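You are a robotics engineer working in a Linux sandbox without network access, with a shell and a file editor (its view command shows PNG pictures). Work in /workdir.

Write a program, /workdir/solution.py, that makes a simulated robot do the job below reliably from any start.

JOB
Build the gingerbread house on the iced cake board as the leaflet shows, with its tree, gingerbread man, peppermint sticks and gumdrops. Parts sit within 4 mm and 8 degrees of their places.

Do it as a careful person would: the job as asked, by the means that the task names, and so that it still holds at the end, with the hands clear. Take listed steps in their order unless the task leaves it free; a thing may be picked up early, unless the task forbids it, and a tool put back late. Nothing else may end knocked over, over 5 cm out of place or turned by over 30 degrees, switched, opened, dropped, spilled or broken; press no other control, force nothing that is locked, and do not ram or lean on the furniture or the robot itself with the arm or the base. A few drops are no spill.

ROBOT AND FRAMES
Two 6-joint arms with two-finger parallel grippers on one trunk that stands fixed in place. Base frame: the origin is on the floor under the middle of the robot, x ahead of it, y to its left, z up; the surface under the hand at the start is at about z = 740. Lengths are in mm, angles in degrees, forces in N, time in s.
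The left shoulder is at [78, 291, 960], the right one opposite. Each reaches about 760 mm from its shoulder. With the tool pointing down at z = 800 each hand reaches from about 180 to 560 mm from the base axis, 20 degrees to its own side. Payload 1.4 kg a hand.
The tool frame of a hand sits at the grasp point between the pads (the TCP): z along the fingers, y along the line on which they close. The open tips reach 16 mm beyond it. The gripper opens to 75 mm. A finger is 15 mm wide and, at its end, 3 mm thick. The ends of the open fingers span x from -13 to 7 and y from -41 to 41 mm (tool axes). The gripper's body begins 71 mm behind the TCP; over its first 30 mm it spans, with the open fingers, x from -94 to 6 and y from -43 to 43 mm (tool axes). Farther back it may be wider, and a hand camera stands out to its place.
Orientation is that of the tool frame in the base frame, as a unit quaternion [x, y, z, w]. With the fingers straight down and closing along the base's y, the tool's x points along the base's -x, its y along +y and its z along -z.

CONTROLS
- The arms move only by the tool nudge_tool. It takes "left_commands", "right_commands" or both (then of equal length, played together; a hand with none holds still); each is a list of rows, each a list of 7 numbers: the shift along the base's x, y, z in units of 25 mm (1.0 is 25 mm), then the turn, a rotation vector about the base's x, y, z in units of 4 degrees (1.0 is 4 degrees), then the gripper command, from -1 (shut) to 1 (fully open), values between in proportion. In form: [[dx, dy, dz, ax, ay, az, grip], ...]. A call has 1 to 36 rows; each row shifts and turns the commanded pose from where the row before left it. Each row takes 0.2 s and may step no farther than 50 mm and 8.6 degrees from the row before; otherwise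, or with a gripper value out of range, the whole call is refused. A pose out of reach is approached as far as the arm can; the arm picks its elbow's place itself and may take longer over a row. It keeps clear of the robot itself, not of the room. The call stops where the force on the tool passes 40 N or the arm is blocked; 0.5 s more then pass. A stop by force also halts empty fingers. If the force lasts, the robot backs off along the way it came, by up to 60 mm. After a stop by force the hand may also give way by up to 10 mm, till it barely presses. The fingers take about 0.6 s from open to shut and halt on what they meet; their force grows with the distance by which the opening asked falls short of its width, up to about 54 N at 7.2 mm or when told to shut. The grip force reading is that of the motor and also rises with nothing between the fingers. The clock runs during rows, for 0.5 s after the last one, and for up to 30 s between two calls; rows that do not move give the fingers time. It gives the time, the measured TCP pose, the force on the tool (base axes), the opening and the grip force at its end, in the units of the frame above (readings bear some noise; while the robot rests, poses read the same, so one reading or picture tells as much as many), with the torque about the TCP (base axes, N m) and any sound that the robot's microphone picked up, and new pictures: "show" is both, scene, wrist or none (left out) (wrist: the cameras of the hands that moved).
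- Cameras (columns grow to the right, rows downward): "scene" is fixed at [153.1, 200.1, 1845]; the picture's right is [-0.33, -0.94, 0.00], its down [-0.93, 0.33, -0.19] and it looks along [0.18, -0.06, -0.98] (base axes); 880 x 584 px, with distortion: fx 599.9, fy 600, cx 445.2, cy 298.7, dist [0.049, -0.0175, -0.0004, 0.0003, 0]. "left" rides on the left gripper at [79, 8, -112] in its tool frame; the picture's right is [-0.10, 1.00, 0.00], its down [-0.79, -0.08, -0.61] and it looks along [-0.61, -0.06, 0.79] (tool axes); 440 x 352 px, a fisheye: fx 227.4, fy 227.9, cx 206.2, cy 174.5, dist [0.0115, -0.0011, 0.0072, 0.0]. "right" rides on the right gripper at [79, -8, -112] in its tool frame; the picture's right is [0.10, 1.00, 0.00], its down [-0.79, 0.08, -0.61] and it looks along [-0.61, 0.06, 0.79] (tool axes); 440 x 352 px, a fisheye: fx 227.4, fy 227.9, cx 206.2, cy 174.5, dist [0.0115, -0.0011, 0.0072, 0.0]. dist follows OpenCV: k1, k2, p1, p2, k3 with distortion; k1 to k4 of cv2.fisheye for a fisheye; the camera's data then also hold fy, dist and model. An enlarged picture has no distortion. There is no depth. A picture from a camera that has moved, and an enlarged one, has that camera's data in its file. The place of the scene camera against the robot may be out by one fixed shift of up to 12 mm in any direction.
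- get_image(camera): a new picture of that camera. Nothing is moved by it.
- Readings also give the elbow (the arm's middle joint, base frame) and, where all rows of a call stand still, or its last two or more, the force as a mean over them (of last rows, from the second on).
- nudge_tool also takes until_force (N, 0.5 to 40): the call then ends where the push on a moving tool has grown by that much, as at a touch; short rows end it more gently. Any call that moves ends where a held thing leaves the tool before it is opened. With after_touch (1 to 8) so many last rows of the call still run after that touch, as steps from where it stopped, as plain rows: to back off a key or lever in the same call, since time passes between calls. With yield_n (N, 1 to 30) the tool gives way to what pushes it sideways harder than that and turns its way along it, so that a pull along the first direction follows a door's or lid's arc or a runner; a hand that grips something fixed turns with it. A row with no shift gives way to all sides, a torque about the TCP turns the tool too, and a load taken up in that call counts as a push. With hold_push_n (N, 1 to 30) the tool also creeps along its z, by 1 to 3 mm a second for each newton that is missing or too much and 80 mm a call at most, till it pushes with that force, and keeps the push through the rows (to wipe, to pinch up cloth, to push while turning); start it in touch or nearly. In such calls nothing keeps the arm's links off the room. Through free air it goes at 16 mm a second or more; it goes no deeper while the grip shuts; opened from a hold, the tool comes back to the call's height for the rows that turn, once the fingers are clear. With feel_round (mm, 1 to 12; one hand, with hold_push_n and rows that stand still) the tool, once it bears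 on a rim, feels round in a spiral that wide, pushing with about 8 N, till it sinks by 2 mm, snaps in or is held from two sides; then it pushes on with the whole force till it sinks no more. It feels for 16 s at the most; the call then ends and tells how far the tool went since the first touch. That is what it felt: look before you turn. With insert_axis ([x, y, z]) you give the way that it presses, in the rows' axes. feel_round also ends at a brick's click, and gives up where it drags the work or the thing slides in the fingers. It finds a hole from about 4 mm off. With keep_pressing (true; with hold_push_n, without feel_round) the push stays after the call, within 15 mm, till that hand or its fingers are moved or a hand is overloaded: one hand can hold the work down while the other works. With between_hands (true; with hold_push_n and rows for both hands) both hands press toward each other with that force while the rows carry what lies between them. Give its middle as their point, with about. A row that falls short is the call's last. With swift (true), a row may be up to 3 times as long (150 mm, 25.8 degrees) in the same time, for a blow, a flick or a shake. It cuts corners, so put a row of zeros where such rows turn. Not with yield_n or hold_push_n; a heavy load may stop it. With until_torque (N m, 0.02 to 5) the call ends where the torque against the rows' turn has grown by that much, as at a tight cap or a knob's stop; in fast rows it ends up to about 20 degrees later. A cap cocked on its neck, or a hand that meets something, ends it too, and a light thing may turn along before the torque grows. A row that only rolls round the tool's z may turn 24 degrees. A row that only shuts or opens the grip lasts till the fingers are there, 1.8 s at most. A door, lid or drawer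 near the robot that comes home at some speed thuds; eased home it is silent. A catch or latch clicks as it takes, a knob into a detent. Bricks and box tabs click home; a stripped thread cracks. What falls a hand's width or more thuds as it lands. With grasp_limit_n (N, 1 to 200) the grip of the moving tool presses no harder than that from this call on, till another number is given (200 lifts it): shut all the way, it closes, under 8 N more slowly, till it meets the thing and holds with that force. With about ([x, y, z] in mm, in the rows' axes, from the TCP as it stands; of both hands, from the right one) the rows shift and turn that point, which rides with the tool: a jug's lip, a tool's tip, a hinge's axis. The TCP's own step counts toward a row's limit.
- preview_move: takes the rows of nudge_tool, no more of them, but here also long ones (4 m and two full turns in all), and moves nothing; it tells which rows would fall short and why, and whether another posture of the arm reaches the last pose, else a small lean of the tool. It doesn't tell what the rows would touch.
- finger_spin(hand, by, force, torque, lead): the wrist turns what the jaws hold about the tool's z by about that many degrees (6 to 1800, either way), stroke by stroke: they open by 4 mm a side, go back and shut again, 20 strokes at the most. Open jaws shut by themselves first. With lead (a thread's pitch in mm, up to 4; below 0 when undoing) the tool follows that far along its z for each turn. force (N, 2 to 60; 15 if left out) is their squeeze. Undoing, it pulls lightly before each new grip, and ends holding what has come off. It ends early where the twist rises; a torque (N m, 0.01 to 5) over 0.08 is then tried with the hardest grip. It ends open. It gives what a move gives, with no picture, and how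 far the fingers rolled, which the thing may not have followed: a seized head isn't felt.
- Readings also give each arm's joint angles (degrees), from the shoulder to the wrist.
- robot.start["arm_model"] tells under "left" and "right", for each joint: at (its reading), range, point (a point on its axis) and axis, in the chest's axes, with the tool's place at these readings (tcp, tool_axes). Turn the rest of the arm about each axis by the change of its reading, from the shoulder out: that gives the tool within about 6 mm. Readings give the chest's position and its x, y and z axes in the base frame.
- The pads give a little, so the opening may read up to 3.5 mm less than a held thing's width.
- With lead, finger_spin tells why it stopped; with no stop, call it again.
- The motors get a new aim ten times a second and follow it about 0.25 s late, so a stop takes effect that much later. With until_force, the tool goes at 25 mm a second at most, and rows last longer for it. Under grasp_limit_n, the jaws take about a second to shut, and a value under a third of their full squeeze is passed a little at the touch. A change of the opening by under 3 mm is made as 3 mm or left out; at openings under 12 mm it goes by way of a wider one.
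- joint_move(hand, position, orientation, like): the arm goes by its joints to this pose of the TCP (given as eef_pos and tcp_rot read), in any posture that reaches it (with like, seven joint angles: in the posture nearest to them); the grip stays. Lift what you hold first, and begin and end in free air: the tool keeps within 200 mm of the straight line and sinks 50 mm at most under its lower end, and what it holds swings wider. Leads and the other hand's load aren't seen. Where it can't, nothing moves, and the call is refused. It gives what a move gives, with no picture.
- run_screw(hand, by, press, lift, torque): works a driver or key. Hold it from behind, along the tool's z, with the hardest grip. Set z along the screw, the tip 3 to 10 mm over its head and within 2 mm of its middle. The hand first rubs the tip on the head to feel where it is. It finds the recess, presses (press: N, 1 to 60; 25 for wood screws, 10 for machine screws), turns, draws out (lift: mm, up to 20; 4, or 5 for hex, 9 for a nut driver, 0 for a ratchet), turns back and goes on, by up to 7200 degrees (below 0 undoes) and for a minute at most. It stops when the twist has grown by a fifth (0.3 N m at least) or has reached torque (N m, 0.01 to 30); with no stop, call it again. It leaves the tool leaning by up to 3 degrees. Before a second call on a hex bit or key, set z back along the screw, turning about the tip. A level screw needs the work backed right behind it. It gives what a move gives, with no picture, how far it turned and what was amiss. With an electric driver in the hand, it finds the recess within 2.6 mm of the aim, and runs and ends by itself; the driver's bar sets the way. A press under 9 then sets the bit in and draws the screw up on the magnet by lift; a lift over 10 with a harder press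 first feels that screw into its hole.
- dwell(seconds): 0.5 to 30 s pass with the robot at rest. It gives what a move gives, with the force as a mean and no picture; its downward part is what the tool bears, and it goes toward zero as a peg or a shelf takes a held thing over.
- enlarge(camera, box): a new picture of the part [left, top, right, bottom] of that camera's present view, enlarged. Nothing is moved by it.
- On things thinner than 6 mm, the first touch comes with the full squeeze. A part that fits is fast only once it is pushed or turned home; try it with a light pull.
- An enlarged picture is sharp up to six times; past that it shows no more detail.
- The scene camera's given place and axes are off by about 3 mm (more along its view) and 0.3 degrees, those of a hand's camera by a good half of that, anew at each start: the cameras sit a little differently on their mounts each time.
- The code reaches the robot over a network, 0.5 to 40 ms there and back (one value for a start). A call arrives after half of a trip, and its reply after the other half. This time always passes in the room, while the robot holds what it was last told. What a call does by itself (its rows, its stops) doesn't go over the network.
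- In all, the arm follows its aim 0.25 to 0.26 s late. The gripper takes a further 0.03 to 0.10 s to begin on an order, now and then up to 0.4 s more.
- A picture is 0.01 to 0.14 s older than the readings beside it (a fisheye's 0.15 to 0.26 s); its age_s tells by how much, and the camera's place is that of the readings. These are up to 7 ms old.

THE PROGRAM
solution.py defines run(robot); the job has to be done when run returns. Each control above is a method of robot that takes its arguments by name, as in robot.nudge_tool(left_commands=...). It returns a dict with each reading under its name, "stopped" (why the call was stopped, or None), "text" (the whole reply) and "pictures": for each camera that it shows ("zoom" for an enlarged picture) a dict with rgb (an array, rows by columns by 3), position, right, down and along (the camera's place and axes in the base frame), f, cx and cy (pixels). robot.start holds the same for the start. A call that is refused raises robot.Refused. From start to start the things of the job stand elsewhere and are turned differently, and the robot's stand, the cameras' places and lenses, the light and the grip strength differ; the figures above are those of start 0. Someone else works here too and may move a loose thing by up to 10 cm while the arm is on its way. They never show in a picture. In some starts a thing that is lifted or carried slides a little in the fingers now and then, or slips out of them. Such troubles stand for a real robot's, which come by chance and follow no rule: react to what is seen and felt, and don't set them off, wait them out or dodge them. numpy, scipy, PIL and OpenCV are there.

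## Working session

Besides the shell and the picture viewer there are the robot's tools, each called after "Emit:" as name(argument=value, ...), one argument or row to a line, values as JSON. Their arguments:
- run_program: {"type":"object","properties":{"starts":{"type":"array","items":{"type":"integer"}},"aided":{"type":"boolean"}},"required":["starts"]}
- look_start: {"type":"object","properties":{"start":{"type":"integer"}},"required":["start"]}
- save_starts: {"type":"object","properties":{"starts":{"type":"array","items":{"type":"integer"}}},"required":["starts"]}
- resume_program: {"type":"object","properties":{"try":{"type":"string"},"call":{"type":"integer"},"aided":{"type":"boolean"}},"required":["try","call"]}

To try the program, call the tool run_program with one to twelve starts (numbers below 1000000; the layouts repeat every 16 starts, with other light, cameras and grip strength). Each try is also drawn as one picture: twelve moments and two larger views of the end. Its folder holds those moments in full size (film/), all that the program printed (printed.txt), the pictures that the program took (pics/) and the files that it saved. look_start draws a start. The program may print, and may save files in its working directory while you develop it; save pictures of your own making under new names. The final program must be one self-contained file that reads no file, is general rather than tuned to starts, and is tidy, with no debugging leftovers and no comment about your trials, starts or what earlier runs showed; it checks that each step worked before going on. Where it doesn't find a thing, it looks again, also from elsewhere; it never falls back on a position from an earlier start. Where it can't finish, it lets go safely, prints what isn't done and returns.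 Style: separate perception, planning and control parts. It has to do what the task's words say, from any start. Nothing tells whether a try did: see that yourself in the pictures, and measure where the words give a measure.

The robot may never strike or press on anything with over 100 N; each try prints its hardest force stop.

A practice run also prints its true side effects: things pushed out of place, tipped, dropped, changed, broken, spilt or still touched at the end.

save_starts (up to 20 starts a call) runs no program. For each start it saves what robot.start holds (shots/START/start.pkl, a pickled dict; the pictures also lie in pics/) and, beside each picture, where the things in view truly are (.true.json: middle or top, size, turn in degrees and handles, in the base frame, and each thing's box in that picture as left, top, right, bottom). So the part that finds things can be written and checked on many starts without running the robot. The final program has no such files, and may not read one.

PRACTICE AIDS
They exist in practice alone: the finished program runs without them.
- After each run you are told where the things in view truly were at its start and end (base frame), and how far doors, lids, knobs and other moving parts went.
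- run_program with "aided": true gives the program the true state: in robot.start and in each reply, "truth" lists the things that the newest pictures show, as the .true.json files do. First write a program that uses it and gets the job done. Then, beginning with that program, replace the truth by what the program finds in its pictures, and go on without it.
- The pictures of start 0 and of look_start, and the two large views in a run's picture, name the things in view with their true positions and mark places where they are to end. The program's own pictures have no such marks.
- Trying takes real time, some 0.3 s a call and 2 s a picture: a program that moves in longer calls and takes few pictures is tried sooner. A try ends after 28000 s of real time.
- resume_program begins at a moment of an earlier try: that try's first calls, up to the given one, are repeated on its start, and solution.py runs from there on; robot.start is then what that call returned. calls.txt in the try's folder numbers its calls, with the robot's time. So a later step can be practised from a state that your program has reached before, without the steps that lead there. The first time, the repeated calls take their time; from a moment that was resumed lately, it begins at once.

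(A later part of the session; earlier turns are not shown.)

```bash
cd /workdir/dev; wc -l src/*; cat src/l_handle.py
```

```text
   197 src/a_geometry.py
   172 src/b_kit.py
    32 src/c_hand.py
   284 src/d_vision.py
   141 src/e_search.py
    86 src/f_kinematics.py
   255 src/g_arm.py
   214 src/h_scene.py
   192 src/i_space.py
   271 src/j_plan.py
   190 src/k_moves.py
   614 src/l_handle.py
   131 src/m_job.py
  2779 total
from k_moves import *

# ======================================================================================
# Control: taking a part and setting it in its place
# ======================================================================================

# How hard (N) parts are held; the cookies that are taken by their faces bear more.
SQUEEZE, FACE_SQUEEZE = {"roof": 3, "chimney": 5, "stick": 10, "lower tree half": 3, "upper tree half": 3}, 10
LIGHT_SQUEEZE = 3
# How closely (mm) a part is lined up before it goes past a catch, and the shifts tried when it is caught all the same.
LINED_UP, USUALLY_LINED_UP = {"roof": 0.8, "window gable": 1.1, "doorway gable": 1.1, "upper tree half": 1.1}, 1.6
SHIFTS = 0, 0, 1.2, -1.2, 0.6, -0.6, 2.2, -2.2
# How much of its outline has to show for a site, and for a part that has been let go.
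LEAST_SITE_SHARE, SHOWS, ROUND_SHOWS, SHOWS_WELL = 0.4, 0.52, 0.33, 0.7
# How much more, or less, of the outline than usual has to show for a thing that is to be taken.
CLEARNESS = {"chimney": 1.4, **dict.fromkeys(ROUND, 0.75)}
# How far a part may be off its place, and the leans at which a cookie that has toppled rests on the icing.
OFF_MM, OFF_DEGREES, TOPPLED = 3.8, 7.0, (34, -34)
# The heights from which a hand looks at a part that it comes for, and how far down the picture the part has to show.
STANDOFFS, LEAST_ROW = ((100, 85, 70), (70, 55), (45, 35)), 30
# The shares of its width to which a roof may be pinched, and how far (degrees) it may twist in the hand and be put back.
PINCHES, MOST_TWIST = np.linspace(0.94, 1.0, 5), 18
# The opening comes in steps of about a millimetre; so much more than a wanted one is asked for, till one is near enough.
ASKS = 0, -0.3, 0.3, -0.6, 0.6
# Shutting the fingers can shatter the door. So they are set a little too narrow, and slide on to it over its round top.
WEDGE_GAP, WEDGE_HEIGHT, DOOR_WIDTH, DOOR_SQUEEZE = 29.1, 30.0, 30.1, 7
WEDGE_SPANS = (28.65, 29.55), (28.55, 29.8), (28.4, 29.9)
# The fingers shut in steps; from this much beyond a whole number of centimetres, the last step ends lightly on a stick.
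STICK_SPARE = 0.3
# The share of its lead that the hand keeps as it lets go, so that it does not lift a part off a narrow seat again.
KEPT_LEAD = {"chimney": 0.5, **dict.fromkeys(ROUND, 1.0)}
# A gumdrop that is this far (mm) aside may rest on the rim of its ring: in the hand, and once it has been let go.
ON_RIM, PERCHED = 1.8, 2.4
# How far (mm) the hand lags behind its aim when it draws the board.
DRAG_LAG = 10.0


class Lost(Trouble):
    """A thing is not where it was thought to be."""

    def __init__(self, thing):
        super().__init__(f"lost sight of the {thing.name}")
        self.thing = thing


class Fallen(Lost):
    """A part has left the hand, or its place."""


class Moved(Trouble):
    """A thing has been found too far from where it was thought to be for the plan to hold."""


def spread_in_hand(arm, mm, degrees):
    """How far a held part may have slid, in its own axes: along the pads, and round the line between them."""
    closing = np.abs(arm.held.local[1, :3])
    return np.r_[np.hypot(mm * (1 - closing ** 2), 0.5), np.hypot(degrees * closing, 1.0)]


def hover_height(scene, arm, T, direction, least):
    """The least height over a tool pose at which the arm has room to settle."""
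    space, load = Space(scene, arm, other_postures=[]), load_of(arm)
    heights, rooms = least + np.arange(0, 45, 4.0), []
    for posture in arm.linkage.posture(raised(T, heights, direction)):
        reached = within_limits(arm, posture, 0.4)
        way = np.linspace(posture, arm.run_up(posture, -direction), 4) if reached else None
        rooms.append(space.clearance(way, max(arm.gap, arm.opening), load).min() if reached else -FAR)
    log("  room", max(rooms))
    if -FAR < max(rooms) < -4:
        raise Trouble(f"there is no room for the {arm.hand} arm")
    return heights[np.argmax(np.minimum(rooms, 3.0))]


def standoff(scene, arm, T, direction, heights, room=10.0):
    """A posture at the first of these heights over a tool pose that has room; else drawn back from it."""
    drawn_back = arm.linkage.nearest(T, arm.posture) - np.radians([[0, a + 0.09 * heights[0], 0, 0, 0, 0] for a in (2, 5, 9)])
    postures = arm.linkage.posture(raised(T, [*heights, heights[0] + 20], direction))
    postures = np.vstack([postures[within_limits(arm, postures, 0.4)], drawn_back])
    rooms = Space(scene, arm, other_postures=[]).clearance(postures, max(arm.gap, arm.opening), load_of(arm))
    return postures[np.argmax(np.minimum(rooms, room))]


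def look_at_loose(scene, arm, part, mm, degrees, least):
    """Corrects where the hand is against a part that it is to take; at least this share of the outline has to show."""
    root, first_look = part.chain()[-1], mm > 8
    around = apply(part.world, part.corners())
    view = arm.close_up(np.vstack([around + (30, 30, 0), around - (30, 30, 0)]))
    family, before, started = scene.family(root), root.local, arm.tool.local
    if first_look and root.name == "chimney" and root not in scene.fallen:
        scene.seek(root, [scene.snapshot(arm, view)], before[:2, 3] + [(-25,), (25,)], (4, 1), 3)
    free = {arm.tool: HAND_SPREAD * (1.6 if first_look else 1), root: resting(root, mm, degrees)}
    fit = best_fit([view], family, scene.near(part.position), free, 0.65 * (mm > 3))
    log("  look", part.name, fit.support(family), fit.support([part]), "hand", pose_twist(inverse(started) @ arm.tool.local)[:3], "thing", pose_twist(inverse(before) @ root.local)[:3], round(gap_between(before, root.local)[1], 1))
    show(fit, [view])  # DEV
    if fit.support(family)[1] < least * CLEARNESS.get(root.name, 1):
        root.local, arm.tool.local = before, started
        if first_look or not fit.is_blind():
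            raise Lost(root)
    if part.parent and part in scene.fallen and fit.support([part])[1] < 0.5 * least:
        raise Fallen(part)
    arm.adopt_tool_pose()
    if np.any(np.greater(gap_between(before, root.local), (25, 20))):
        raise Moved(f"the {root.name} has been moved")


def ask_opening(arm, opening):
    """Only a change of several millimetres is made as it is asked."""
    arm.grip(opening - 5, 1, grasp_limit_n=200)
    arm.grip(opening, 1)


def narrow_for_door(arm):
    """The last order is too small a change to move the fingers; it keeps them from closing when the door parts them."""
    for (least, most), extra in product(WEDGE_SPANS, ASKS):
        ask_opening(arm, WEDGE_GAP + extra)
        arm.grip(DOOR_WIDTH, grasp_limit_n=DOOR_SQUEEZE)
        log("  narrowed", WEDGE_GAP + extra, arm.gap)
        if least < arm.gap < most:
            return
    raise Trouble("the fingers cannot be set for the door")


def open_for_stick(arm):
    wanted = arm.opening + STICK_SPARE
    for extra in ASKS:
        ask_opening(arm, wanted + extra)
        log("  opened", wanted + extra, arm.gap)
        if -1.0 < arm.gap - wanted < 0.4:
            return


def vantage(scene, transfer, choices):
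    """The standoff for the first choice of heights from which the hand's camera sees the part; else that for the last."""
    arm, middle = transfer.arm, (transfer.part.world @ transfer.part.middle)[:3, 3]
    for heights in choices:
        posture = standoff(scene, arm, transfer.pick_pose(), transfer.way_out, heights)
        if arm.lens.pixels(apply(inverse(arm.linkage.tool(posture) @ arm.camera.local), middle))[1] > LEAST_ROW:
            break
    return posture


def hover_over(scene, transfer, least):
    """Brings the open hand to rest just over its grip on a part, looking on the way; gives the height."""
    arm, part = transfer.arm, transfer.part
    make_way(scene, scene.other(arm))
    arm.opening = transfer.grasp.width + transfer.margin
    for choices, mm, degrees in ((STANDOFFS, 12, 8), (STANDOFFS[-1:], 5, 3)):
        travel(scene, arm, vantage(scene, transfer, choices), -transfer.way_out)
        look_at_loose(scene, arm, part, mm, degrees, least)
        if not within_limits(arm, arm.linkage.posture(transfer.pick_pose()), 0.2):
            raise Trouble(f"the {part.name} is out of this grip's reach")
    if part.name == "door":
        narrow_for_door(arm)
    elif part.name == "stick":
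        open_for_stick(arm)
    height = hover_height(scene, arm, transfer.pick_pose(), transfer.way_out, WEDGE_HEIGHT if part.name == "door" else 10)
    for tries in range(5):
        arm.close_in(transfer.pick_pose(height), -transfer.way_out)
        look_at_loose(scene, arm, part, 2, 1.5, least)
        miss = pose_twist(inverse(transfer.pick_pose(height)) @ arm.tool.world)
        log("  hover", height, miss[:3], np.degrees(miss[3:]))
        mm, radians = np.linalg.norm(miss[:3]), np.linalg.norm(miss[3:])
        if abs(miss[1]) < 2 + 0.4 * tries and mm < 4 + tries and radians < 0.04 + 0.01 * tries:
            return height
    raise Trouble(f"the hand does not come to rest over the {part.name}")


def shut(arm, part, width):
    """Shuts the fingers on a part; they try again where they rub on the table, or have overshot and would pinch a roof."""
    limit = FACE_SQUEEZE if width == COOKIE else SQUEEZE.get(part.name, LIGHT_SQUEEZE)
    for tries_left in (2, 1, 0):
        arm.grip(0, grasp_limit_n=limit)
        log("  gripped", arm.gap, arm.squeeze)
        if arm.gap > width + 2:
            arm.relax()
        elif part.name == "roof" and arm.squeeze > 2 * limit and tries_left:
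            arm.grip(width + 6, 1)
        else:
            return


def take_hold(scene, transfer, least):
    """Grips a part where it stands; a look in which less than this share of the outline shows means that it has been moved."""
    arm, part, grasp = transfer.arm, transfer.part, transfer.grasp
    height = hover_over(scene, transfer, least)
    arm.creep(transfer.pick_pose(height), transfer.pick_pose(), stall=STALL * (1 + (part.name == "door")))
    look_at_loose(scene, arm, part, 1, 1, 0.6 * least)
    miss = pose_twist(inverse(transfer.pick_pose()) @ arm.tool.world)[:3]
    log("  down", miss, arm.gap, arm.squeeze)
    if np.linalg.norm(miss) > 5:
        raise Lost(part.chain()[-1])
    if part.name != "door":
        shut(arm, part, grasp.width)
    if abs(arm.gap - grasp.width + 1) > 3.5 or arm.squeeze < 0.5:
        raise Lost(part.chain()[-1])


def pick(scene, transfer, least):
    """Takes a part and lifts it clear, noting how it could be put back."""
    arm, part, grasp = transfer.arm, transfer.part, transfer.grasp
    take_hold(scene, transfer, least)
    lay = part.lies
    if not lay:
        back = parking(scene, part, part.parent, part.local @ turn(X, transfer.lean))
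        transfer.back = Transfer(part, back, arm, grasp, 0, back.places[0])
    slide, way = (inverse(transfer.pick_pose()) @ arm.tool.world)[:3, 3] * (1, 0, 1), transfer.way_out
    part.parent, part.local, arm.held = arm.tool, shift(*-slide) @ inverse(grasp.local), part
    scene.fallen.discard(part)
    if part.name == "roof":
        pinch(part, PINCHES.mean())
    draw_out(arm, way, 14, LIFT_OUT, part.local[:3, 3])
    log("  lifted", arm.gap, arm.squeeze)
    view = arm.close_up(apply(part.world, part.corners()))
    fit = best_fit([view], [part], scene.near(part.position), {part: spread_in_hand(arm, 2, 3)})
    if lay and part.name == "stick":
        centre_stick(part, [scene.snapshot(arm, view)])
    log("  in hand", fit.support([part]), degrees_of(inverse(fit.start[0]) @ part.local))
    show(fit, [view])  # DEV


def holds(arm, transfer):
    return arm.held is transfer.part and arm.gap > transfer.grasp.width - 4.5 and arm.squeeze > 0.3


def let_go(scene, arm, site):
    """Notes that the part in a hand now stands on a site."""
    part, arm.held = arm.held, None
    part.attach(None if site is scene.ground else site)
    part.mesh = SHAPES[part.name]


def draw_out(arm, direction, carefully, in_all, point=(0, 0, 0)):
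    """Moves the hand straight out of a tight place: first by creeping, and then freely."""
    start = arm.tool.world
    arm.creep(start, shift(*(carefully * direction)) @ start, point)
    arm.follow((arm.line(shift(*(in_all * direction)) @ start), 2 * FINE_PACE))


def pinch(part, share):
    """A roof gives in the grip: it gets narrower along the line between the fingers."""
    closing = part.local[1, :3]
    part.squash = pose(np.eye(3) - (1 - share) * np.outer(closing, closing))
    part.mesh = SHAPES[part.name].moved(part.squash)


def measure_pinch(part, views, watched, others, free):
    start, scores = [b.local for b in free], []
    for share in PINCHES:
        pinch(part, share)
        scores.append(Fit(views, watched, others, free, (16, *NARROW)).closeness(part))
        for body, local in zip(free, start):
            body.local = local
    weights = np.maximum(np.array(scores) - 0.75 * max(scores), 0) + 1e-9
    log("  pinch", np.array(scores) * 100, np.average(PINCHES, weights=weights) * 100)
    pinch(part, np.average(PINCHES, weights=weights))


def look_at_site(scene, site, arms, part, spread, bases=(), pinched=False):
    """Corrects, from one or both hands' cameras, where they, a part and those it is to rest on are against a site."""
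    around = apply(part.world, part.corners())
    under = np.c_[around[:, :2], np.full(8, BOARD_TOP)]
    views = [arm.close_up(np.vstack([around, under + (45, 45, 0), under - (45, 45, 0)])) for arm in arms]
    built = [b for b in scene.family(site) if b is not part]
    free = {part: spread, **{arm.tool: HAND_SPREAD for arm in arms}, **{base: (0.5, 0.5, 0.1, 0.3, 0.1, 0.3) for base in bases}}
    if built:
        free[site] = resting(site, 1.0, 0.3) if site is scene.board else resting(site, 3.0, 2.0)
    if pinched:
        measure_pinch(part, views, [part, *built], scene.near(part.position), free)
    fit = best_fit(views, [part, *built], scene.near(part.position), free, 0.35 if part.name in ROUND else 0.6)
    log("  board", [(fit.support(built, a.camera), fit.support([part], a.camera)) for a in arms], "part", degrees_of(inverse(fit.start[0]) @ part.local), "hands", [gap_between(s, a.tool.local) for s, a in zip(fit.start[1:], arms)])
    show(fit, views)  # DEV
    if built and fit.support(built)[1] < LEAST_SITE_SHARE:
        for body, local in zip(fit.free, fit.start):
            body.local = local
        raise Lost(site)
    for arm in arms:
        arm.adopt_tool_pose()
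    return fit


class Setting:
    """Brings a held part over its place, with the other hand watching, and lowers it into its seat."""

    def __init__(self, scene, transfer):
        self.scene, self.transfer, self.arm, self.part = scene, transfer, transfer.arm, transfer.part
< truncated lines 301-336 >
...e(self.track(self.heights().mean())) @ self.part.world
        return np.abs(apply(T, self.marks()) - self.marks())[:, :2].max(axis=0)

    def look(self, mm, degrees, pinched=False):
        """Finds how the part is in the hand and over the site; gives the share of it that shows."""
        if not holds(self.arm, self.transfer):
            raise Fallen(self.part)
        spread = spread_in_hand(self.arm, mm, degrees)
        fit = look_at_site(self.scene, self.site, self.eyes, self.part, spread, self.bases, pinched)
        return fit.support([self.part])[1]

    def watching_postures(self, own_postures):
        """Where the other hand sees the part well, and is clear of this arm in each of its postures."""
        points, normals, _ = surface(self.part.mesh, 12.0)
        T, watcher = self.part.world, self.scene.other(self.arm)
        return watching_postures(self.scene, watcher, apply(T, points), normals @ T[:3, :3].T, other_postures=own_postures)

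    def approach(self):
        scene, arm, watcher = self.scene, self.arm, self.scene.other(self.arm)
        travel(scene, arm, standoff(scene, arm, self.tool_at(0), self.up, self.entry + np.array([30, 22, 14])), -self.up)
        with scene.supposing(self.part, None, self.track(self.entry)):
            postures = self.watching_postures([arm.posture, arm.linkage.nearest(self.tool_at(0), arm.posture)])
        self.eyes = [arm, watcher] if travel_to_any(scene, watcher, postures) else [arm]
        self.look(4, 4, self.part.name == "roof")

    def note(self, *what):  # DEV
        log(*what, self.heights(), "off", self.off_track(), "place", degrees_of(inverse(self.place) @ self.part.world), "TRUE", true_place(self.part, self.transfer), "astray", [self.astray(b)[:2] for b in self.bases])

    def hover(self):
        """Comes to rest over the seat, closely enough for the rest to be made up on the way down."""
        height = hover_height(self.scene, self.arm, self.tool_at(0), self.up, self.entry + 11)
        for tries in range(6):
            self.arm.close_in(self.tool_at(height), -self.up)
            self.look(1, 1)
            miss = pose_twist(inverse(self.track(self.heights().mean())) @ self.part.world)
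            self.note("  hover", height)  # DEV
            askew = miss[3:5] if self.part.name in ROUND else miss[3:]
            if np.linalg.norm(miss[:2]) < 2.2 + 0.3 * tries and np.degrees(np.abs(askew).max()) < 0.8 + 0.3 * tries:
                return
        raise Trouble(f"the {self.part.name} does not come to rest over its place")

    def descend(self, height, stall=STALL):
        """Lowers the part to a height over its seat, and looks; tells whether the hand got there."""
        now, arrived = self.heights().mean(), True
        if now > height + 1:
            arrived = self.arm.creep(self.tool_at(now), self.tool_at(height), self.part.local[:3, 3], stall)
            self.look(1, 1.5)
            self.note("  moved", height, arrived)  # DEV
        return arrived

    def rise(self, height):
        """Lifts the part straight off what holds it up."""
        for _ in range(3):
            start, by = self.arm.tool.world, max(height - self.heights().min(), 4)
            self.arm.creep(start, shift(*(by * self.up)) @ start, self.part.local[:3, 3], 2 * STALL)
            self.look(2, 5)
            self.note("  risen")  # DEV
            if self.heights().min() > height - 3:
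                return

    def slide(self, by, point, stall):
        """Moves the hand by a little, in the place's axes."""
        start = self.arm.tool.world
        self.arm.creep(start, shift(*(self.place[:3, :3] @ by)) @ start, point, stall)

    def lined_up(self, axis, tries):
        miss, within = self.off_track() - 0.15 * tries, LINED_UP.get(self.part.name, USUALLY_LINED_UP)
        return miss[axis] < within and miss[1 - axis] < 2.2

    def sink(self, catch):
        """Lowers the part, pressing lightly; tells whether all its lower corners have come past the catch."""
        for depth in (catch - 5, catch - 7):
            arrived = self.descend(max(depth, 1.5 - self.drop), SOFT_STALL)
            heights = self.heights()
            if heights.max() < max(catch - 3.5, self.drop):
                return True
            if np.ptp(heights) > 3.5 or (not arrived and heights.max() < catch + 2):
                break
        return False

    def on_rim(self, tries):
        in_ring = self.part.name in GUMDROPS and not self.transfer.step.site
        return in_ring and self.heights().max() > 3 and np.linalg.norm(self.off_track()) > ON_RIM + 0.1 * tries

    def get_past(self, catch, axis):
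        """Lines the part up just over a catch and takes it past; if it is caught, tries a little to either side."""
        jams = 0
        for tries in range(12):
            self.trial[axis] = SHIFTS[jams % len(SHIFTS)]
            if catch == self.entry:
                self.hover()
            else:
                self.descend(catch + 12)
            self.descend(catch + 4.5)
            if self.lined_up(axis, tries):
                if self.sink(catch) and not self.on_rim(tries):
                    return
                log("  JAM", self.trial, self.heights())
                jams += 1
            self.rise(catch + (5 if catch == self.entry else 16))
        raise Trouble(f"the {self.part.name} does not go into its place")

    def centre(self, point):
        """Takes a point of the tool back over the place's middle line, if it has strayed."""
        for _ in range(2):
            aside = apply(inverse(self.place) @ self.arm.tool.world, point)[1]
            if abs(aside) < 1.3:
                return
            self.slide(-aside * Y, point, SOFT_STALL)
            self.look(1, 3)
            self.note("  centred", aside)  # DEV

    def push_home(self):
        """A cookie that is held by its edges turns between the fingers; it leans as much as they are off its middle line."""
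        for stall in (SOFT_STALL, STALL):
            self.descend(1.5 - self.drop, stall)
            if self.heights().max() < self.drop:
                break
        if self.heights().max() > self.drop + 2.5:
            raise Trouble(f"the {self.part.name} does not go all the way down")
        if self.part.name in EDGE_GRIPS and self.transfer.grasp.width != COOKIE:
            self.centre(PAD_DEPTH * Z)

    def steady(self):
        """Keeps the loosened fingers evenly round a cookie that stands by itself, and sets it upright if it leans on one."""
        arm, part, pads = self.arm, self.part, PAD_DEPTH * Z
        for _ in range(3):
            look_at_site(self.scene, self.site, self.eyes, part, (0.7, 0.7, 0.3, 4, 0.5, 1))
            _, aside, height = apply(inverse(self.place) @ arm.tool.world, pads)
            lean = pose_twist(inverse(self.transfer.place) @ part.local)[3]
            leans = abs(lean) > np.radians(2.5)
            log("  steady", aside, np.degrees(lean), "TRUE", true_place(part, self.transfer))
            if abs(aside) < 2.5 and not leans:
                return
            self.slide((np.clip(aside + lean * height, -2.5, 2.5) * leans - aside) * Y, pads, STALL)

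    def release(self):
        """Lets go in two steps, so that a part that rocks is still kept from falling."""
        scene, arm, part, step, width = self.scene, self.arm, self.part, self.transfer.step, self.transfer.grasp.width
        arm.relax(KEPT_LEAD.get(part.name, 0.0))
        arm.grip(width + PLACE_MARGIN - 3.3, 2)
        let_go(scene, arm, self.site)
        if width == COOKIE and not step.bases and not step.site:
            with suppress(Lost):
                self.steady()
        arm.grip(width + PLACE_MARGIN, 2)
        part.local = blend(part.local, self.transfer.place, 1 if step.site else 0.5)
        draw_out(arm, self.place[:3, 2], 24, 45, (0, 0, 10))

    def look_at_rest(self):
        """Finds the part that has been let go, in its place or leaning on the icing; gives the share of it that shows."""
        part, place, found = self.part, self.transfer.place, []
        guesses = [part.local] + [place @ shift(z=2) @ turn(X, lean) for lean in TOPPLED if part.name in COOKIES]
        for part.local in guesses:
            with suppress(Lost):
                fit = look_at_site(self.scene, self.site, self.eyes, part, (2, 2, 1, 3, 3, 3))
                found.append((fit.support([part])[1], part.local))
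                log("  SET", part.name, degrees_of(inverse(place) @ part.local), fit.support([part]), "TRUE", true_place(part, self.transfer))
                if found[-1][0] > SHOWS_WELL:
                    break
        share, part.local = max(found, key=lambda result: result[0], default=(0, guesses[0]))
        return share

    def is_home(self):
        """Whether the part is in its place; the more often it has been set, the less an error of sight is let to count."""
        part = self.part
        miss = pose_twist(inverse(self.transfer.place @ part.middle) @ part.local @ part.middle)
        miss[2], miss[5] = max(miss[2], miss[2] / 3), miss[5] * (part.name not in ROUND)
        lenience = 1 + 0.2 * sum(failed[0] is part for failed in self.scene.failed)
        lenience *= 0.75 if part.name == "chimney" else 1
        if part.name in GUMDROPS and miss[2] > PERCHED / 2 and np.linalg.norm(miss[:2]) > PERCHED * lenience:
            return False
        return np.linalg.norm(miss[:3]) < OFF_MM * lenience and np.degrees(np.linalg.norm(miss[3:])) < OFF_DEGREES * lenience

    def check(self):
        """Looks, from other sides too if need be, whether the part has stayed in its place."""
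        scene, part, watcher, sightings = self.scene, self.part, self.scene.other(self.arm), []
        stands, expected = [watcher.camera.position], part.local
        for _ in range(4):
            share = self.look_at_rest()
            if share > (ROUND_SHOWS if part.name in ROUND else SHOWS):
                sightings.append((share, part.local))
                if self.is_home():
                    scene.places[part] = self.transfer.place
                    return
            _, part.local = max(sightings, key=lambda sighting: sighting[0], default=(0, expected))
            if len(sightings) == 2:
                break
            if travel_to_any(scene, watcher, away_from(watcher, self.watching_postures([self.arm.posture]), stands)):
                self.eyes, stands = [self.arm, watcher], [*stands, watcher.camera.position]
        raise Trouble(f"the {part.name} is off its place") if sightings else Fallen(part)

    def carry_out(self):
        self.approach()
        try:
            for catch, axis in self.transfer.step.catches:
                self.get_past(catch, axis)
            self.push_home()
        except Trouble:
            if holds(self.arm, self.transfer):
                depth = self.entry - self.heights().min()
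                draw_out(self.arm, self.up, max(depth + 4, 5), max(depth + 20, 5), self.part.local[:3, 3])
            raise
        self.release()
        if not self.transfer.step.site:
            self.check()
        make_way(self.scene, self.scene.other(self.arm))


class RoofSetting(Setting):
    """The gables seldom stand just right for both slots, so a roof comes down aslant and takes one tab after the other."""

    def __init__(self, scene, transfer):
        super().__init__(scene, transfer)
        self.bases.sort(key=lambda gable: (inverse(transfer.place) @ gable.local)[1, 3])
        self.jams, self.low = [0, 0], 0
        self.choose_slant()

    def choose_slant(self):
        """The end that goes first is the one that suits the arm; or else that whose gable is farther off its place."""
        costs = []
        for self.low in (0, 1):
            costs.append(strain(self.arm, self.tool_at(0)) - 0.5 * abs(self.astray(self.bases[self.low])[1]))
        self.low = int(np.argmin(costs))

    def marks(self):
        return apply(self.part.squash, ROOF_SLOTS)

    def track(self, height):
        tabs = [self.astray(gable) + SHIFTS[jams % len(SHIFTS)] * Y for gable, jams in zip(self.bases, self.jams)]
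        gates = ROOF_SLOTS - self.marks() + tabs
        side = 2 * self.low - 1
        aside = gates.mean(axis=0) * (0.5, 1, 0) + (height - TAB_HEIGHT) / SLANT_DROP * side * (gates[1] - gates[0]) / 2 * Y
        return self.place @ shift(*aside[:2], height) @ turn(X, -side * SLANT)

    def heights(self):
        return apply(inverse(self.place) @ self.part.world, self.marks())[:, 2]

    def look(self, mm, degrees, pinched=False):
        """A roof that meets something may twist any way round its knob."""
        if super().look(mm, degrees, pinched) < 0.6:
            look_at_site(self.scene, self.site, self.eyes, self.part, (2, 2, 2, 10, 10, 10), self.bases)

    def sink(self, catch):
        if self.descend(TAB_HEIGHT - 1, SOFT_STALL) or self.heights().min() < TAB_HEIGHT - 1:
            self.descend(0, SOFT_STALL)
            if self.heights().max() < TAB_HEIGHT - 3.2:
                return True
            self.jams[np.argmax(self.heights())] += 1
        else:
            self.jams[self.low] += 1
        log("  JAM", self.jams, self.low, self.heights())
        return False

    def get_past(self, catch, axis):
        for tries in range(12):
            self.choose_slant()
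            self.hover()
            self.descend(catch + 4.5)
            if self.lined_up(axis, tries) and self.sink(catch):
                return
            self.rise(TAB_HEIGHT + 5)
            if gap_between(self.part.local, inverse(self.transfer.grasp.local))[1] > MOST_TWIST:
                break
        raise Trouble("a roof does not go over the gables' tabs")

    def push_home(self):
        """Presses the roof down; if it has drawn the gables aside on its way, it takes them back."""
        self.slide(-(self.heights().mean() + 2) * Z, self.part.local[:3, 3], SOFT_STALL)
        self.look(1, 1.5)
        self.note("  pressed")  # DEV
        self.centre(self.part.local[:3, 3])


def set_down(scene, transfer):
    on_gables = transfer.part.name == "roof" and transfer.step.bases
    (RoofSetting if on_gables else Setting)(scene, transfer).carry_out()


def draw_board(scene, transfer, goal):
    """Draws the board over the table by a pair of its beads of icing; the fingers may slip off them on the way."""
    arm, board = transfer.arm, scene.board
    pressed = shift(z=-3) @ arm.tool.world
    drawn = goal @ inverse(board.world) @ pressed
    with suppress(Stopped):
        for T in (pressed, shift(*(DRAG_LAG * unit((drawn - pressed)[:3, 3]) - 2 * Z)) @ drawn):
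            arm.follow((arm.line(T), FINE_PACE), **STEADILY)
    log("  dragged", arm.gap, arm.squeeze)
    board.local = blend(board.local, goal, 0.75)
    arm.relax()
    arm.grip(transfer.grasp.width + transfer.margin)
    draw_out(arm, Z, 14, 60)
    look_at_loose(scene, arm, board, 12, 8, 0.5)
    log("  drawn", board.local[:2, 3], yaw_of(board.local), "goal", goal[:2, 3], yaw_of(goal))
```

```bash
cd /workdir/dev; cat src/g_arm.py; cat src/m_job.py
```

```text
from f_kinematics import *

# ======================================================================================
# Control: one arm with its hand and camera
# ======================================================================================

ROW_MM, ROW_DEGREES, MOST_ROWS = 25.0, 4.0, 36
TRAVEL_PACE, CAREFUL_PACE, FINE_PACE = 34.0, 12.0, 4.0
# Friction and play leave a joint short of its aim by the same amount only if it always comes from the same side.
USUAL_SIDES = np.array([1, 1, 1, -1, 1, 1])
# An arm that swings farther inward meets the mast behind the shoulders.
LEAST_BEND, MOST_SWING = np.radians([9, 92])
RUN_UP = np.radians([0.9, 0.6, 1.2, 1.2, 1.8, 5.0])
FRICTION, SLACK = np.radians([0.1, 0.4, 0.2, 0.55, 0.25, 0.2]), np.radians(0.15)
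MOST_SAG = np.radians([1.5, 2.5, 4.0, 3.5, 2.5, 3.0])
CREEP_STEP, CREEP_GAIN, ARRIVED, CLOSE_ENOUGH = 3.0, 0.5, 0.6, 0.25
# A joint that has to turn faster than this (per mm of the way) cannot be kept from turning back.
BRISK = np.radians(0.06)
# How far the tool may fall behind its aim before it counts as held up; the arm presses with about 0.8 N for each mm.
STALL, SOFT_STALL = 4.5, 2.5
# In a yielding move the arm keeps its elbow steady, and so follows a line more closely.
STEADILY = {"yield_n": 30}


class Trouble(Exception):
    """A step did not go as planned."""


class Stopped(Trouble):
    """The robot stopped a move: the hand has met something, or has lost what it held."""


class FellShort(Trouble):
    """The robot ended a move at a pose that it cannot or will not reach."""


def pose_in(reading, hand):
    return pose(Rotation.from_quat(reading[hand + "_tcp_rot"]).as_matrix(), reading[hand + "_eef_pos"])


def camera_pose(picture):
    axes = np.array([picture["right"], picture["down"], picture["along"]]).T
    return pose(Rotation.from_matrix(axes).as_matrix(), picture["position"])


class Arm:
    """One arm. Its true posture is the one read + bias; the one read is the one aimed at + sag - friction."""

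    def __init__(self, robot, hand):
        self.robot, self.hand, self.linkage = robot, hand, Linkage(robot.start, hand)
        picture = robot.start["pictures"][hand]
        self.aim = pose_in(robot.start, hand)
        self.tool = Body(hand + " hand", self.aim, PALM)
        self.camera = Body(hand + " camera", inverse(self.aim) @ camera_pose(picture), parent=self.tool)
        self.fingers = [Body("finger", np.eye(4), FINGERS[side], self.tool) for side in (1, -1)]
        self.links = [Body("link", np.eye(4), block((-36, -36, -30), (36, 36, length + 20), UNSURE))
                      for length in self.linkage.lengths[:2]]
        self.parts = [self.tool, *self.fingers, *self.links]
        self.lens = View(picture, self.camera)
        self.offsets, self.bias, self.sag, self.sides = np.zeros((4, 6))
        self.opening, self.held = WIDEST, None
        self._note(robot.start)
        self.wanted = self.read

    def _note(self, reading):
        joints = np.radians(np.array(reading[self.hand + "_joint angles"])[Linkage.JOINTS])
        self.read = self.linkage.nearest(pose_in(reading, self.hand), joints)
        self.gap, self.squeeze = reading[self.hand + "_finger_gap"], reading[self.hand + "_finger_force"]
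        for side, finger in zip((1, -1), self.fingers):
            finger.local = shift(y=side * self.gap / 2)
        self.set_bias(self.bias)

    def set_bias(self, bias):
        self.bias = bias
        joints, self.tool.local = self.linkage.frames(self.posture)
        for link, first, last in zip(self.links, joints, joints[1:]):
            along = unit(last - first)
            across = unit(np.cross(Z, along))
            link.local = pose(np.c_[across, np.cross(along, across), along], first)

    def adopt_tool_pose(self):
        """Takes the tool's pose, as pictures have corrected it, for the true one."""
        self.set_bias(self.linkage.nearest(self.tool.local, self.posture) - self.read)

    @property
    def posture(self):
        return self.read + self.bias

    @property
    def aimed(self):
        return self.linkage.nearest(self.aim, self.read)

    @property
    def limits(self):
        limits = self.linkage.limits + self.offsets[:, None]
        limits[0, 1] = MOST_SWING
        limits[2, 0] = self.linkage.crook + LEAST_BEND + max(self.offsets[2], 0)
        return limits

    def _timed(self, postures, pace):
        """Tool poses, one for each row, along the postures: about pace mm apart, closer at both ends."""
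        fine = np.vstack([np.linspace(a, b, 16, endpoint=False) for a, b in zip(postures, postures[1:])] + [postures[-1:]])
        T = self.linkage.tool(fine)
        turns = Rotation.from_matrix(T[1:, :3, :3] @ T[:-1, :3, :3].transpose(0, 2, 1)).magnitude()
        steps = np.maximum(np.linalg.norm(np.diff(T[:, :3, 3], axis=0), axis=1), 270 * turns)
        way = np.r_[0, np.cumsum(steps + 1e-9)]
        count = int(np.ceil(way[-1] / pace + min(way[-1] / pace, 2.0)))
        speed = np.minimum(np.minimum(np.arange(count) + 1, count - np.arange(count)), 3)
        marks = np.cumsum(speed) / speed.sum() * way[-1]
        return list(self.linkage.tool(np.stack([np.interp(marks, way, joint) for joint in fine.T], axis=1)))

    def _send(self, poses, **options):
        for first in range(0, len(poses), MOST_ROWS):
            line = [self.aim, *poses[first:first + MOST_ROWS]]
            rows = [[*((b[:3, 3] - a[:3, 3]) / ROW_MM).tolist(),
                     *(np.degrees(rot_log(b @ inverse(a))) / ROW_DEGREES).tolist(), 2 * self.opening / WIDEST - 1]
                    for a, b in zip(line, line[1:])]
            try:
                reply = self.robot.nudge_tool(**{self.hand + "_commands": rows}, **options)
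            except self.robot.Refused as refusal:
                log("REFUSED", refusal)
                self.wanted = self.read
                raise FellShort(str(refusal)) from refusal
            self._note(reply)
            self.aim = line[-1]
            if reply["stopped"] or "out of reach" in reply["text"]:
                log("INTERRUPTED", self.hand, reply["stopped"], [l for l in reply["text"].split("\n") if "reach" in l])
                self.aim, self.wanted = self.linkage.tool(self.read), self.read
                raise Stopped(reply["stopped"]) if reply["stopped"] else FellShort(f"the {self.hand} arm does not reach")

    def _aims(self, postures):
        """The aims for true postures: each joint is led by its friction, in the way that it turns next.

        Where the arm would be too straight, it is bent so that the hand only falls short, and does not swing down.
        """
        aims = []
        for posture in np.array(postures) - self.bias:
            self.sides = np.clip(self.sides + (posture - self.wanted) / SLACK, -1, 1)
            aims += [q - self.sag + FRICTION * self.sides for q in (self.wanted, posture)]
            self.wanted = posture
        low, high = self.linkage.limits.T + np.radians([[0.4], [-0.4]])
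        too_straight = np.maximum(self.linkage.crook + 0.75 * LEAST_BEND - np.array(aims)[:, 2], 0)
        upper, fore = self.linkage.lengths[:2] / self.linkage.lengths[:2].sum()
        return np.clip(aims + np.outer(too_straight, (0, -fore, 1, -upper, 0, 0)), low, high)

    def follow(self, *legs, **options):
        """Each leg is (true postures, pace); the arm pauses at the end of each."""
        poses, last = [], self.aimed
        for postures, pace in legs:
            aims = np.vstack([last, self._aims(postures)])
            poses += self._timed(aims, pace)
            poses, last = poses + poses[-1:], aims[-1]
        self._send(poses, **options)

    def line(self, last):
        """True postures along the straight line to a tool pose."""
        postures = [self.wanted + self.bias]
        first = self.linkage.tool(postures[0])
        for share in np.linspace(0, 1, int(gap_between(first, last)[0] / 10) + 2)[1:]:
            postures.append(self.linkage.nearest(blend(first, last, share), postures[-1]))
        return postures[1:]

    def _onward(self, track, point, step, sides, gain):
        """Turns of the joints, none against its side, that move a point of the tool by a step and towards its track."""
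        T, slopes = self.linkage.slopes(self.posture)
        miss = pose_twist(inverse(T @ shift(*point)) @ track @ shift(*point))
        miss[:3] *= max(1 - CLOSE_ENOUGH / (np.linalg.norm(miss[:3]) + 1e-9), 0)
        slopes[:3] += np.cross(slopes[3:].T, point).T
        weights = np.repeat((1, 45), 3)[:, None]
        forward = np.r_[step @ T[:3, :3], 0, 0, 0]
        plain = np.linalg.lstsq(weights * slopes, forward, rcond=None)[0]
        wish = weights[:, 0] * (forward + gain * miss * np.repeat((1, 0.5), 3))
        return sides * nnls(np.vstack([weights * slopes, 10 * np.eye(6)]) * sides, np.r_[wish, 10 * plain])[0]

    def creep(self, first, last, point=(0, 0, 0), stall=STALL):
        """Goes along the line between two true tool poses in short steps, keeping a point of the tool on its track.

        No joint turns back on the way, so that friction and play stay taken up. Tells whether the point arrived; it has
        not if it fell behind by stall.
        """
        start, way = apply(first, point), apply(last, point) - apply(first, point)
        heading, length = unit(way), np.linalg.norm(way)

        def progress(read):
            return (apply(self.linkage.tool(read + self.bias), point) - start) @ heading

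        if progress(self.wanted) < progress(self.read):
            self.wanted = self.read
        rates = self.posture - self.linkage.nearest(shift(*-heading) @ self.tool.world, self.posture)
        sides = np.where(np.where(np.abs(rates) > BRISK, rates, self.sides) < 0, -1, 1)
        while (done := progress(self.read)) < length - ARRIVED:
            behind, step = progress(self.wanted) - done, np.clip(length - done, 1.5, CREEP_STEP)
            if behind > stall:
                return False
            turns = self._onward(blend(first, last, done / length), point, step * heading, sides, CREEP_GAIN * (behind < 2))
            aims = np.array([self.aimed, self._aims([self.wanted + self.bias + turns])[-1]])
            self._send(self._timed(aims, 1.5 * CAREFUL_PACE), **STEADILY)
            miss = apply(self.tool.world, point) - start - progress(self.read) * heading  # DEV
            log("      creep", progress(self.read), progress(self.wanted) - progress(self.read), miss, np.degrees(turns))
            if progress(self.read) - done > 0.7 * step:
                self._take_stock()
        return True

    def _take_stock(self):
        """Notes how far the joints hang off their aims, now that nothing holds the tool up."""
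        self.sag, self.wanted = self.read - self.aimed + FRICTION * self.sides, self.read

    def run_up(self, posture, heading=-Z):
        """The posture from which to come to rest at this one, ready to move on along the heading."""
        T = self.linkage.tool(posture)
        rates = (self.linkage.nearest(shift(*(32 * heading)) @ T, posture) - posture) / 4
        sides = np.where(np.abs(rates) > np.radians(0.05), np.sign(rates), USUAL_SIDES)
        return posture - rates - RUN_UP * sides

    def settle(self, posture, heading=-Z, route=(), **options):
        """Comes to rest at a true posture in free air, by way of the route and a run-up."""
        legs = [([*route, self.run_up(posture, heading)], TRAVEL_PACE), ([posture], 2 * FINE_PACE)]
        self.follow(*legs, **options)
        self._take_stock()
        excess = np.max(np.abs(self.sag) / MOST_SAG)
        if excess > 1:
            log("RESYNC", self.hand, np.degrees(self.sag))
            self.aim, self.sag = self.linkage.tool(self.read + FRICTION * self.sides), np.zeros(6)
        if excess > 2:
            raise FellShort(f"the {self.hand} arm is held up")

    def close_in(self, T, heading):
        """Comes to rest at a true tool pose nearby."""
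        self.settle(self.linkage.nearest(T, self.posture), heading, **STEADILY)

    def relax(self, lead=0.0):
        """Takes the aim back to where the tool is held up, so that it no longer presses; it keeps that share of its lead."""
        self.wanted, self.sides = self.read, lead * self.sides
        aims = np.array([self.aimed, self.read - self.sag + FRICTION * self.sides])
        self._send(self._timed(aims, CAREFUL_PACE), **STEADILY)

    def grip(self, opening, rows=3, **options):
        self.opening = float(opening)
        self._send([self.aim] * rows, **options)

    def picture(self, box=None):
        if box is None:
            return View(self.robot.get_image(camera=self.hand)["pictures"][self.hand], self.camera)
        return View(self.robot.enlarge(camera=self.hand, box=[int(v) for v in box])["pictures"]["zoom"], self.camera)

    def close_up(self, points, margin=14, least=84):
        """An enlarged picture of the part of the view that holds these points of the world."""
        pixels = self.lens.pixels(apply(inverse(self.camera.world), points))
        pixels = pixels[np.isfinite(pixels[:, 0])]
        if not len(pixels):
            return self.picture()
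        low, high = (np.clip(p, (50, 0), (370, 205)) for p in (pixels.min(axis=0) - margin, pixels.max(axis=0) + margin))
        half = np.clip((high - low) / 2, least / 2, 115)
        middle = np.clip((low + high) / 2, half, self.lens.size - half)
        return self.picture([*(middle - half), *(middle + half)])
from l_handle import *

# ======================================================================================
# The job: step by step, with other tries where a step fails
# ======================================================================================


def back_off(arm):
    """Lifts a hand straight up, as far as it readily goes."""
    postures = np.array(arm.line(shift(z=60) @ arm.tool.world))
    reached = np.cumprod(within_limits(arm, postures, 0.2)) > 0
    if reached.any():
        arm.follow((postures[reached], CAREFUL_PACE))


def free_hand(scene, transfer):
    """After a failed try: a held part is put back or down, and the hand is opened and lifted. Tells whether it lost one."""
    arm = transfer.arm
    for way in ways_back(scene, transfer) if holds(arm, transfer) else ():
        with suppress(Trouble):
            set_down(scene, way)
            return False
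        if not holds(arm, transfer):
            break
    if holds(arm, transfer):
        with suppress(Trouble):
            travel_to_any(scene, arm, low_over_table(scene, transfer))
    slipped = bool(arm.held)
    if slipped:
        let_go(scene, arm, scene.ground)
    opening = max(transfer.grasp.width + transfer.margin, arm.gap)
    for move in (arm.relax, lambda: arm.grip(opening), lambda: back_off(arm)):
        with suppress(Trouble):
            move()
    return slipped


def find_fallen(scene, part, seats=()):
    """A part that slips out just over a seat drops into it; else it is sought on the table and the board."""
    scene.fallen.add(part)
    for seat in filter(None, seats):
        site = seat.step.site or scene.board
        if site is not scene.ground and gap_between(part.world, site.world @ seat.place)[0] < seat.step.entry + 5:
            part.parent, part.local = site, seat.place
            return
    part.parent, part.local = None, shift(*part.position[:2], TABLE_Z - 200)
    if part.name in COOKIES:
        raise Trouble(f"the {part.name} has fallen flat")
    search(scene, part)


def attempt(scene, transfer, action):
    """Tells whether the action worked; if not, it leaves things ready for another try."""
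    try:
        action()
        return True
    except Trouble as trouble:
        log("TROUBLE", type(trouble).__name__, trouble)
        print(f"Setback with the {transfer.part.name}: {trouble}")
        at_fault = not isinstance(trouble, (Lost, Moved))
        if free_hand(scene, transfer):
            at_fault = False
            find_fallen(scene, transfer.part, (transfer.back, transfer))
        elif isinstance(trouble, Fallen):
            find_fallen(scene, transfer.part)
        elif isinstance(trouble, Lost):
            before = trouble.thing.local
            search(scene, trouble.thing)
            at_fault = gap_between(before, trouble.thing.local)[0] < 20
        if at_fault:
            scene.failed.add((transfer.part, transfer.arm, transfer.grasp))
        scene.note_far_edge()
        return False


def bring_board_near(scene, groups):
    """Draws the board to where the job is easier, in several goes if need be."""
    goal = None
    for _ in range(4):
        if scene.places: return  # DEV
        transfer = plan_board_shift(scene, groups) if goal is None else plan_rest_of_shift(scene, goal)
        if not transfer:
            return
        if attempt(scene, transfer, lambda: take_hold(scene, transfer, 0.5)):
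            goal = scene.board.world @ transfer.place if goal is None else goal
            attempt(scene, transfer, lambda: draw_board(scene, transfer, goal))


def build(scene, steps):
    """Does one of the steps, and gives it."""
    for least in (0.5, 0.5, 0.5, 0.45, 0.4, 0.35, 0.3):
        plan = plan_group(scene, steps)
        if not plan:
            raise Trouble(f"the {steps[0].name} is out of reach")
        transfer = plan[0]
        log("PLAN", transfer.part.name, transfer.arm.hand, round(transfer.cost, 1), transfer.lean, transfer.margin, transfer.grasp.local[:3, 2:].T, "RELAY" * (transfer.last is not transfer))
        if attempt(scene, transfer, lambda: (pick(scene, transfer, least), set_down(scene, transfer))) and transfer.step in steps:
            print(f"The {transfer.arm.hand} hand has set the {transfer.part.name}.")
            return transfer.step
    raise Trouble(f"the {steps[0].name} does not stay in its place")


def build_all(scene, groups):
    """Takes the steps that are done out of their groups; a step is left out if one that it builds on is."""
    missing = set()
    for steps in groups:
        try:
            while steps and missing.isdisjoint(steps[0].bases):
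                steps.remove(build(scene, steps))
        except Trouble as trouble:
            log("GIVEN UP", trouble)
            print("Giving up a step:", trouble)
        missing.update(step.name for step in steps)


def run(robot):
    scene, groups = Scene([Arm(robot, hand) for hand in ("left", "right")]), leaflet()
    try:
        survey(scene)
        groups = leaflet()  # DEV
        bring_board_near(scene, groups)
        build_all(scene, groups)
    except Trouble as trouble:
        log("STOPPED", trouble)
        print("Stopping:", trouble)
    for arm in scene.arms:
        with suppress(Trouble):
            travel(scene, arm, PARKED)
    undone = [step.name for steps in groups for step in steps]
    log("DONE", undone, true_all(scene))
    print("Not done: " + ", ".join(undone) if undone else "The house is built.")
```

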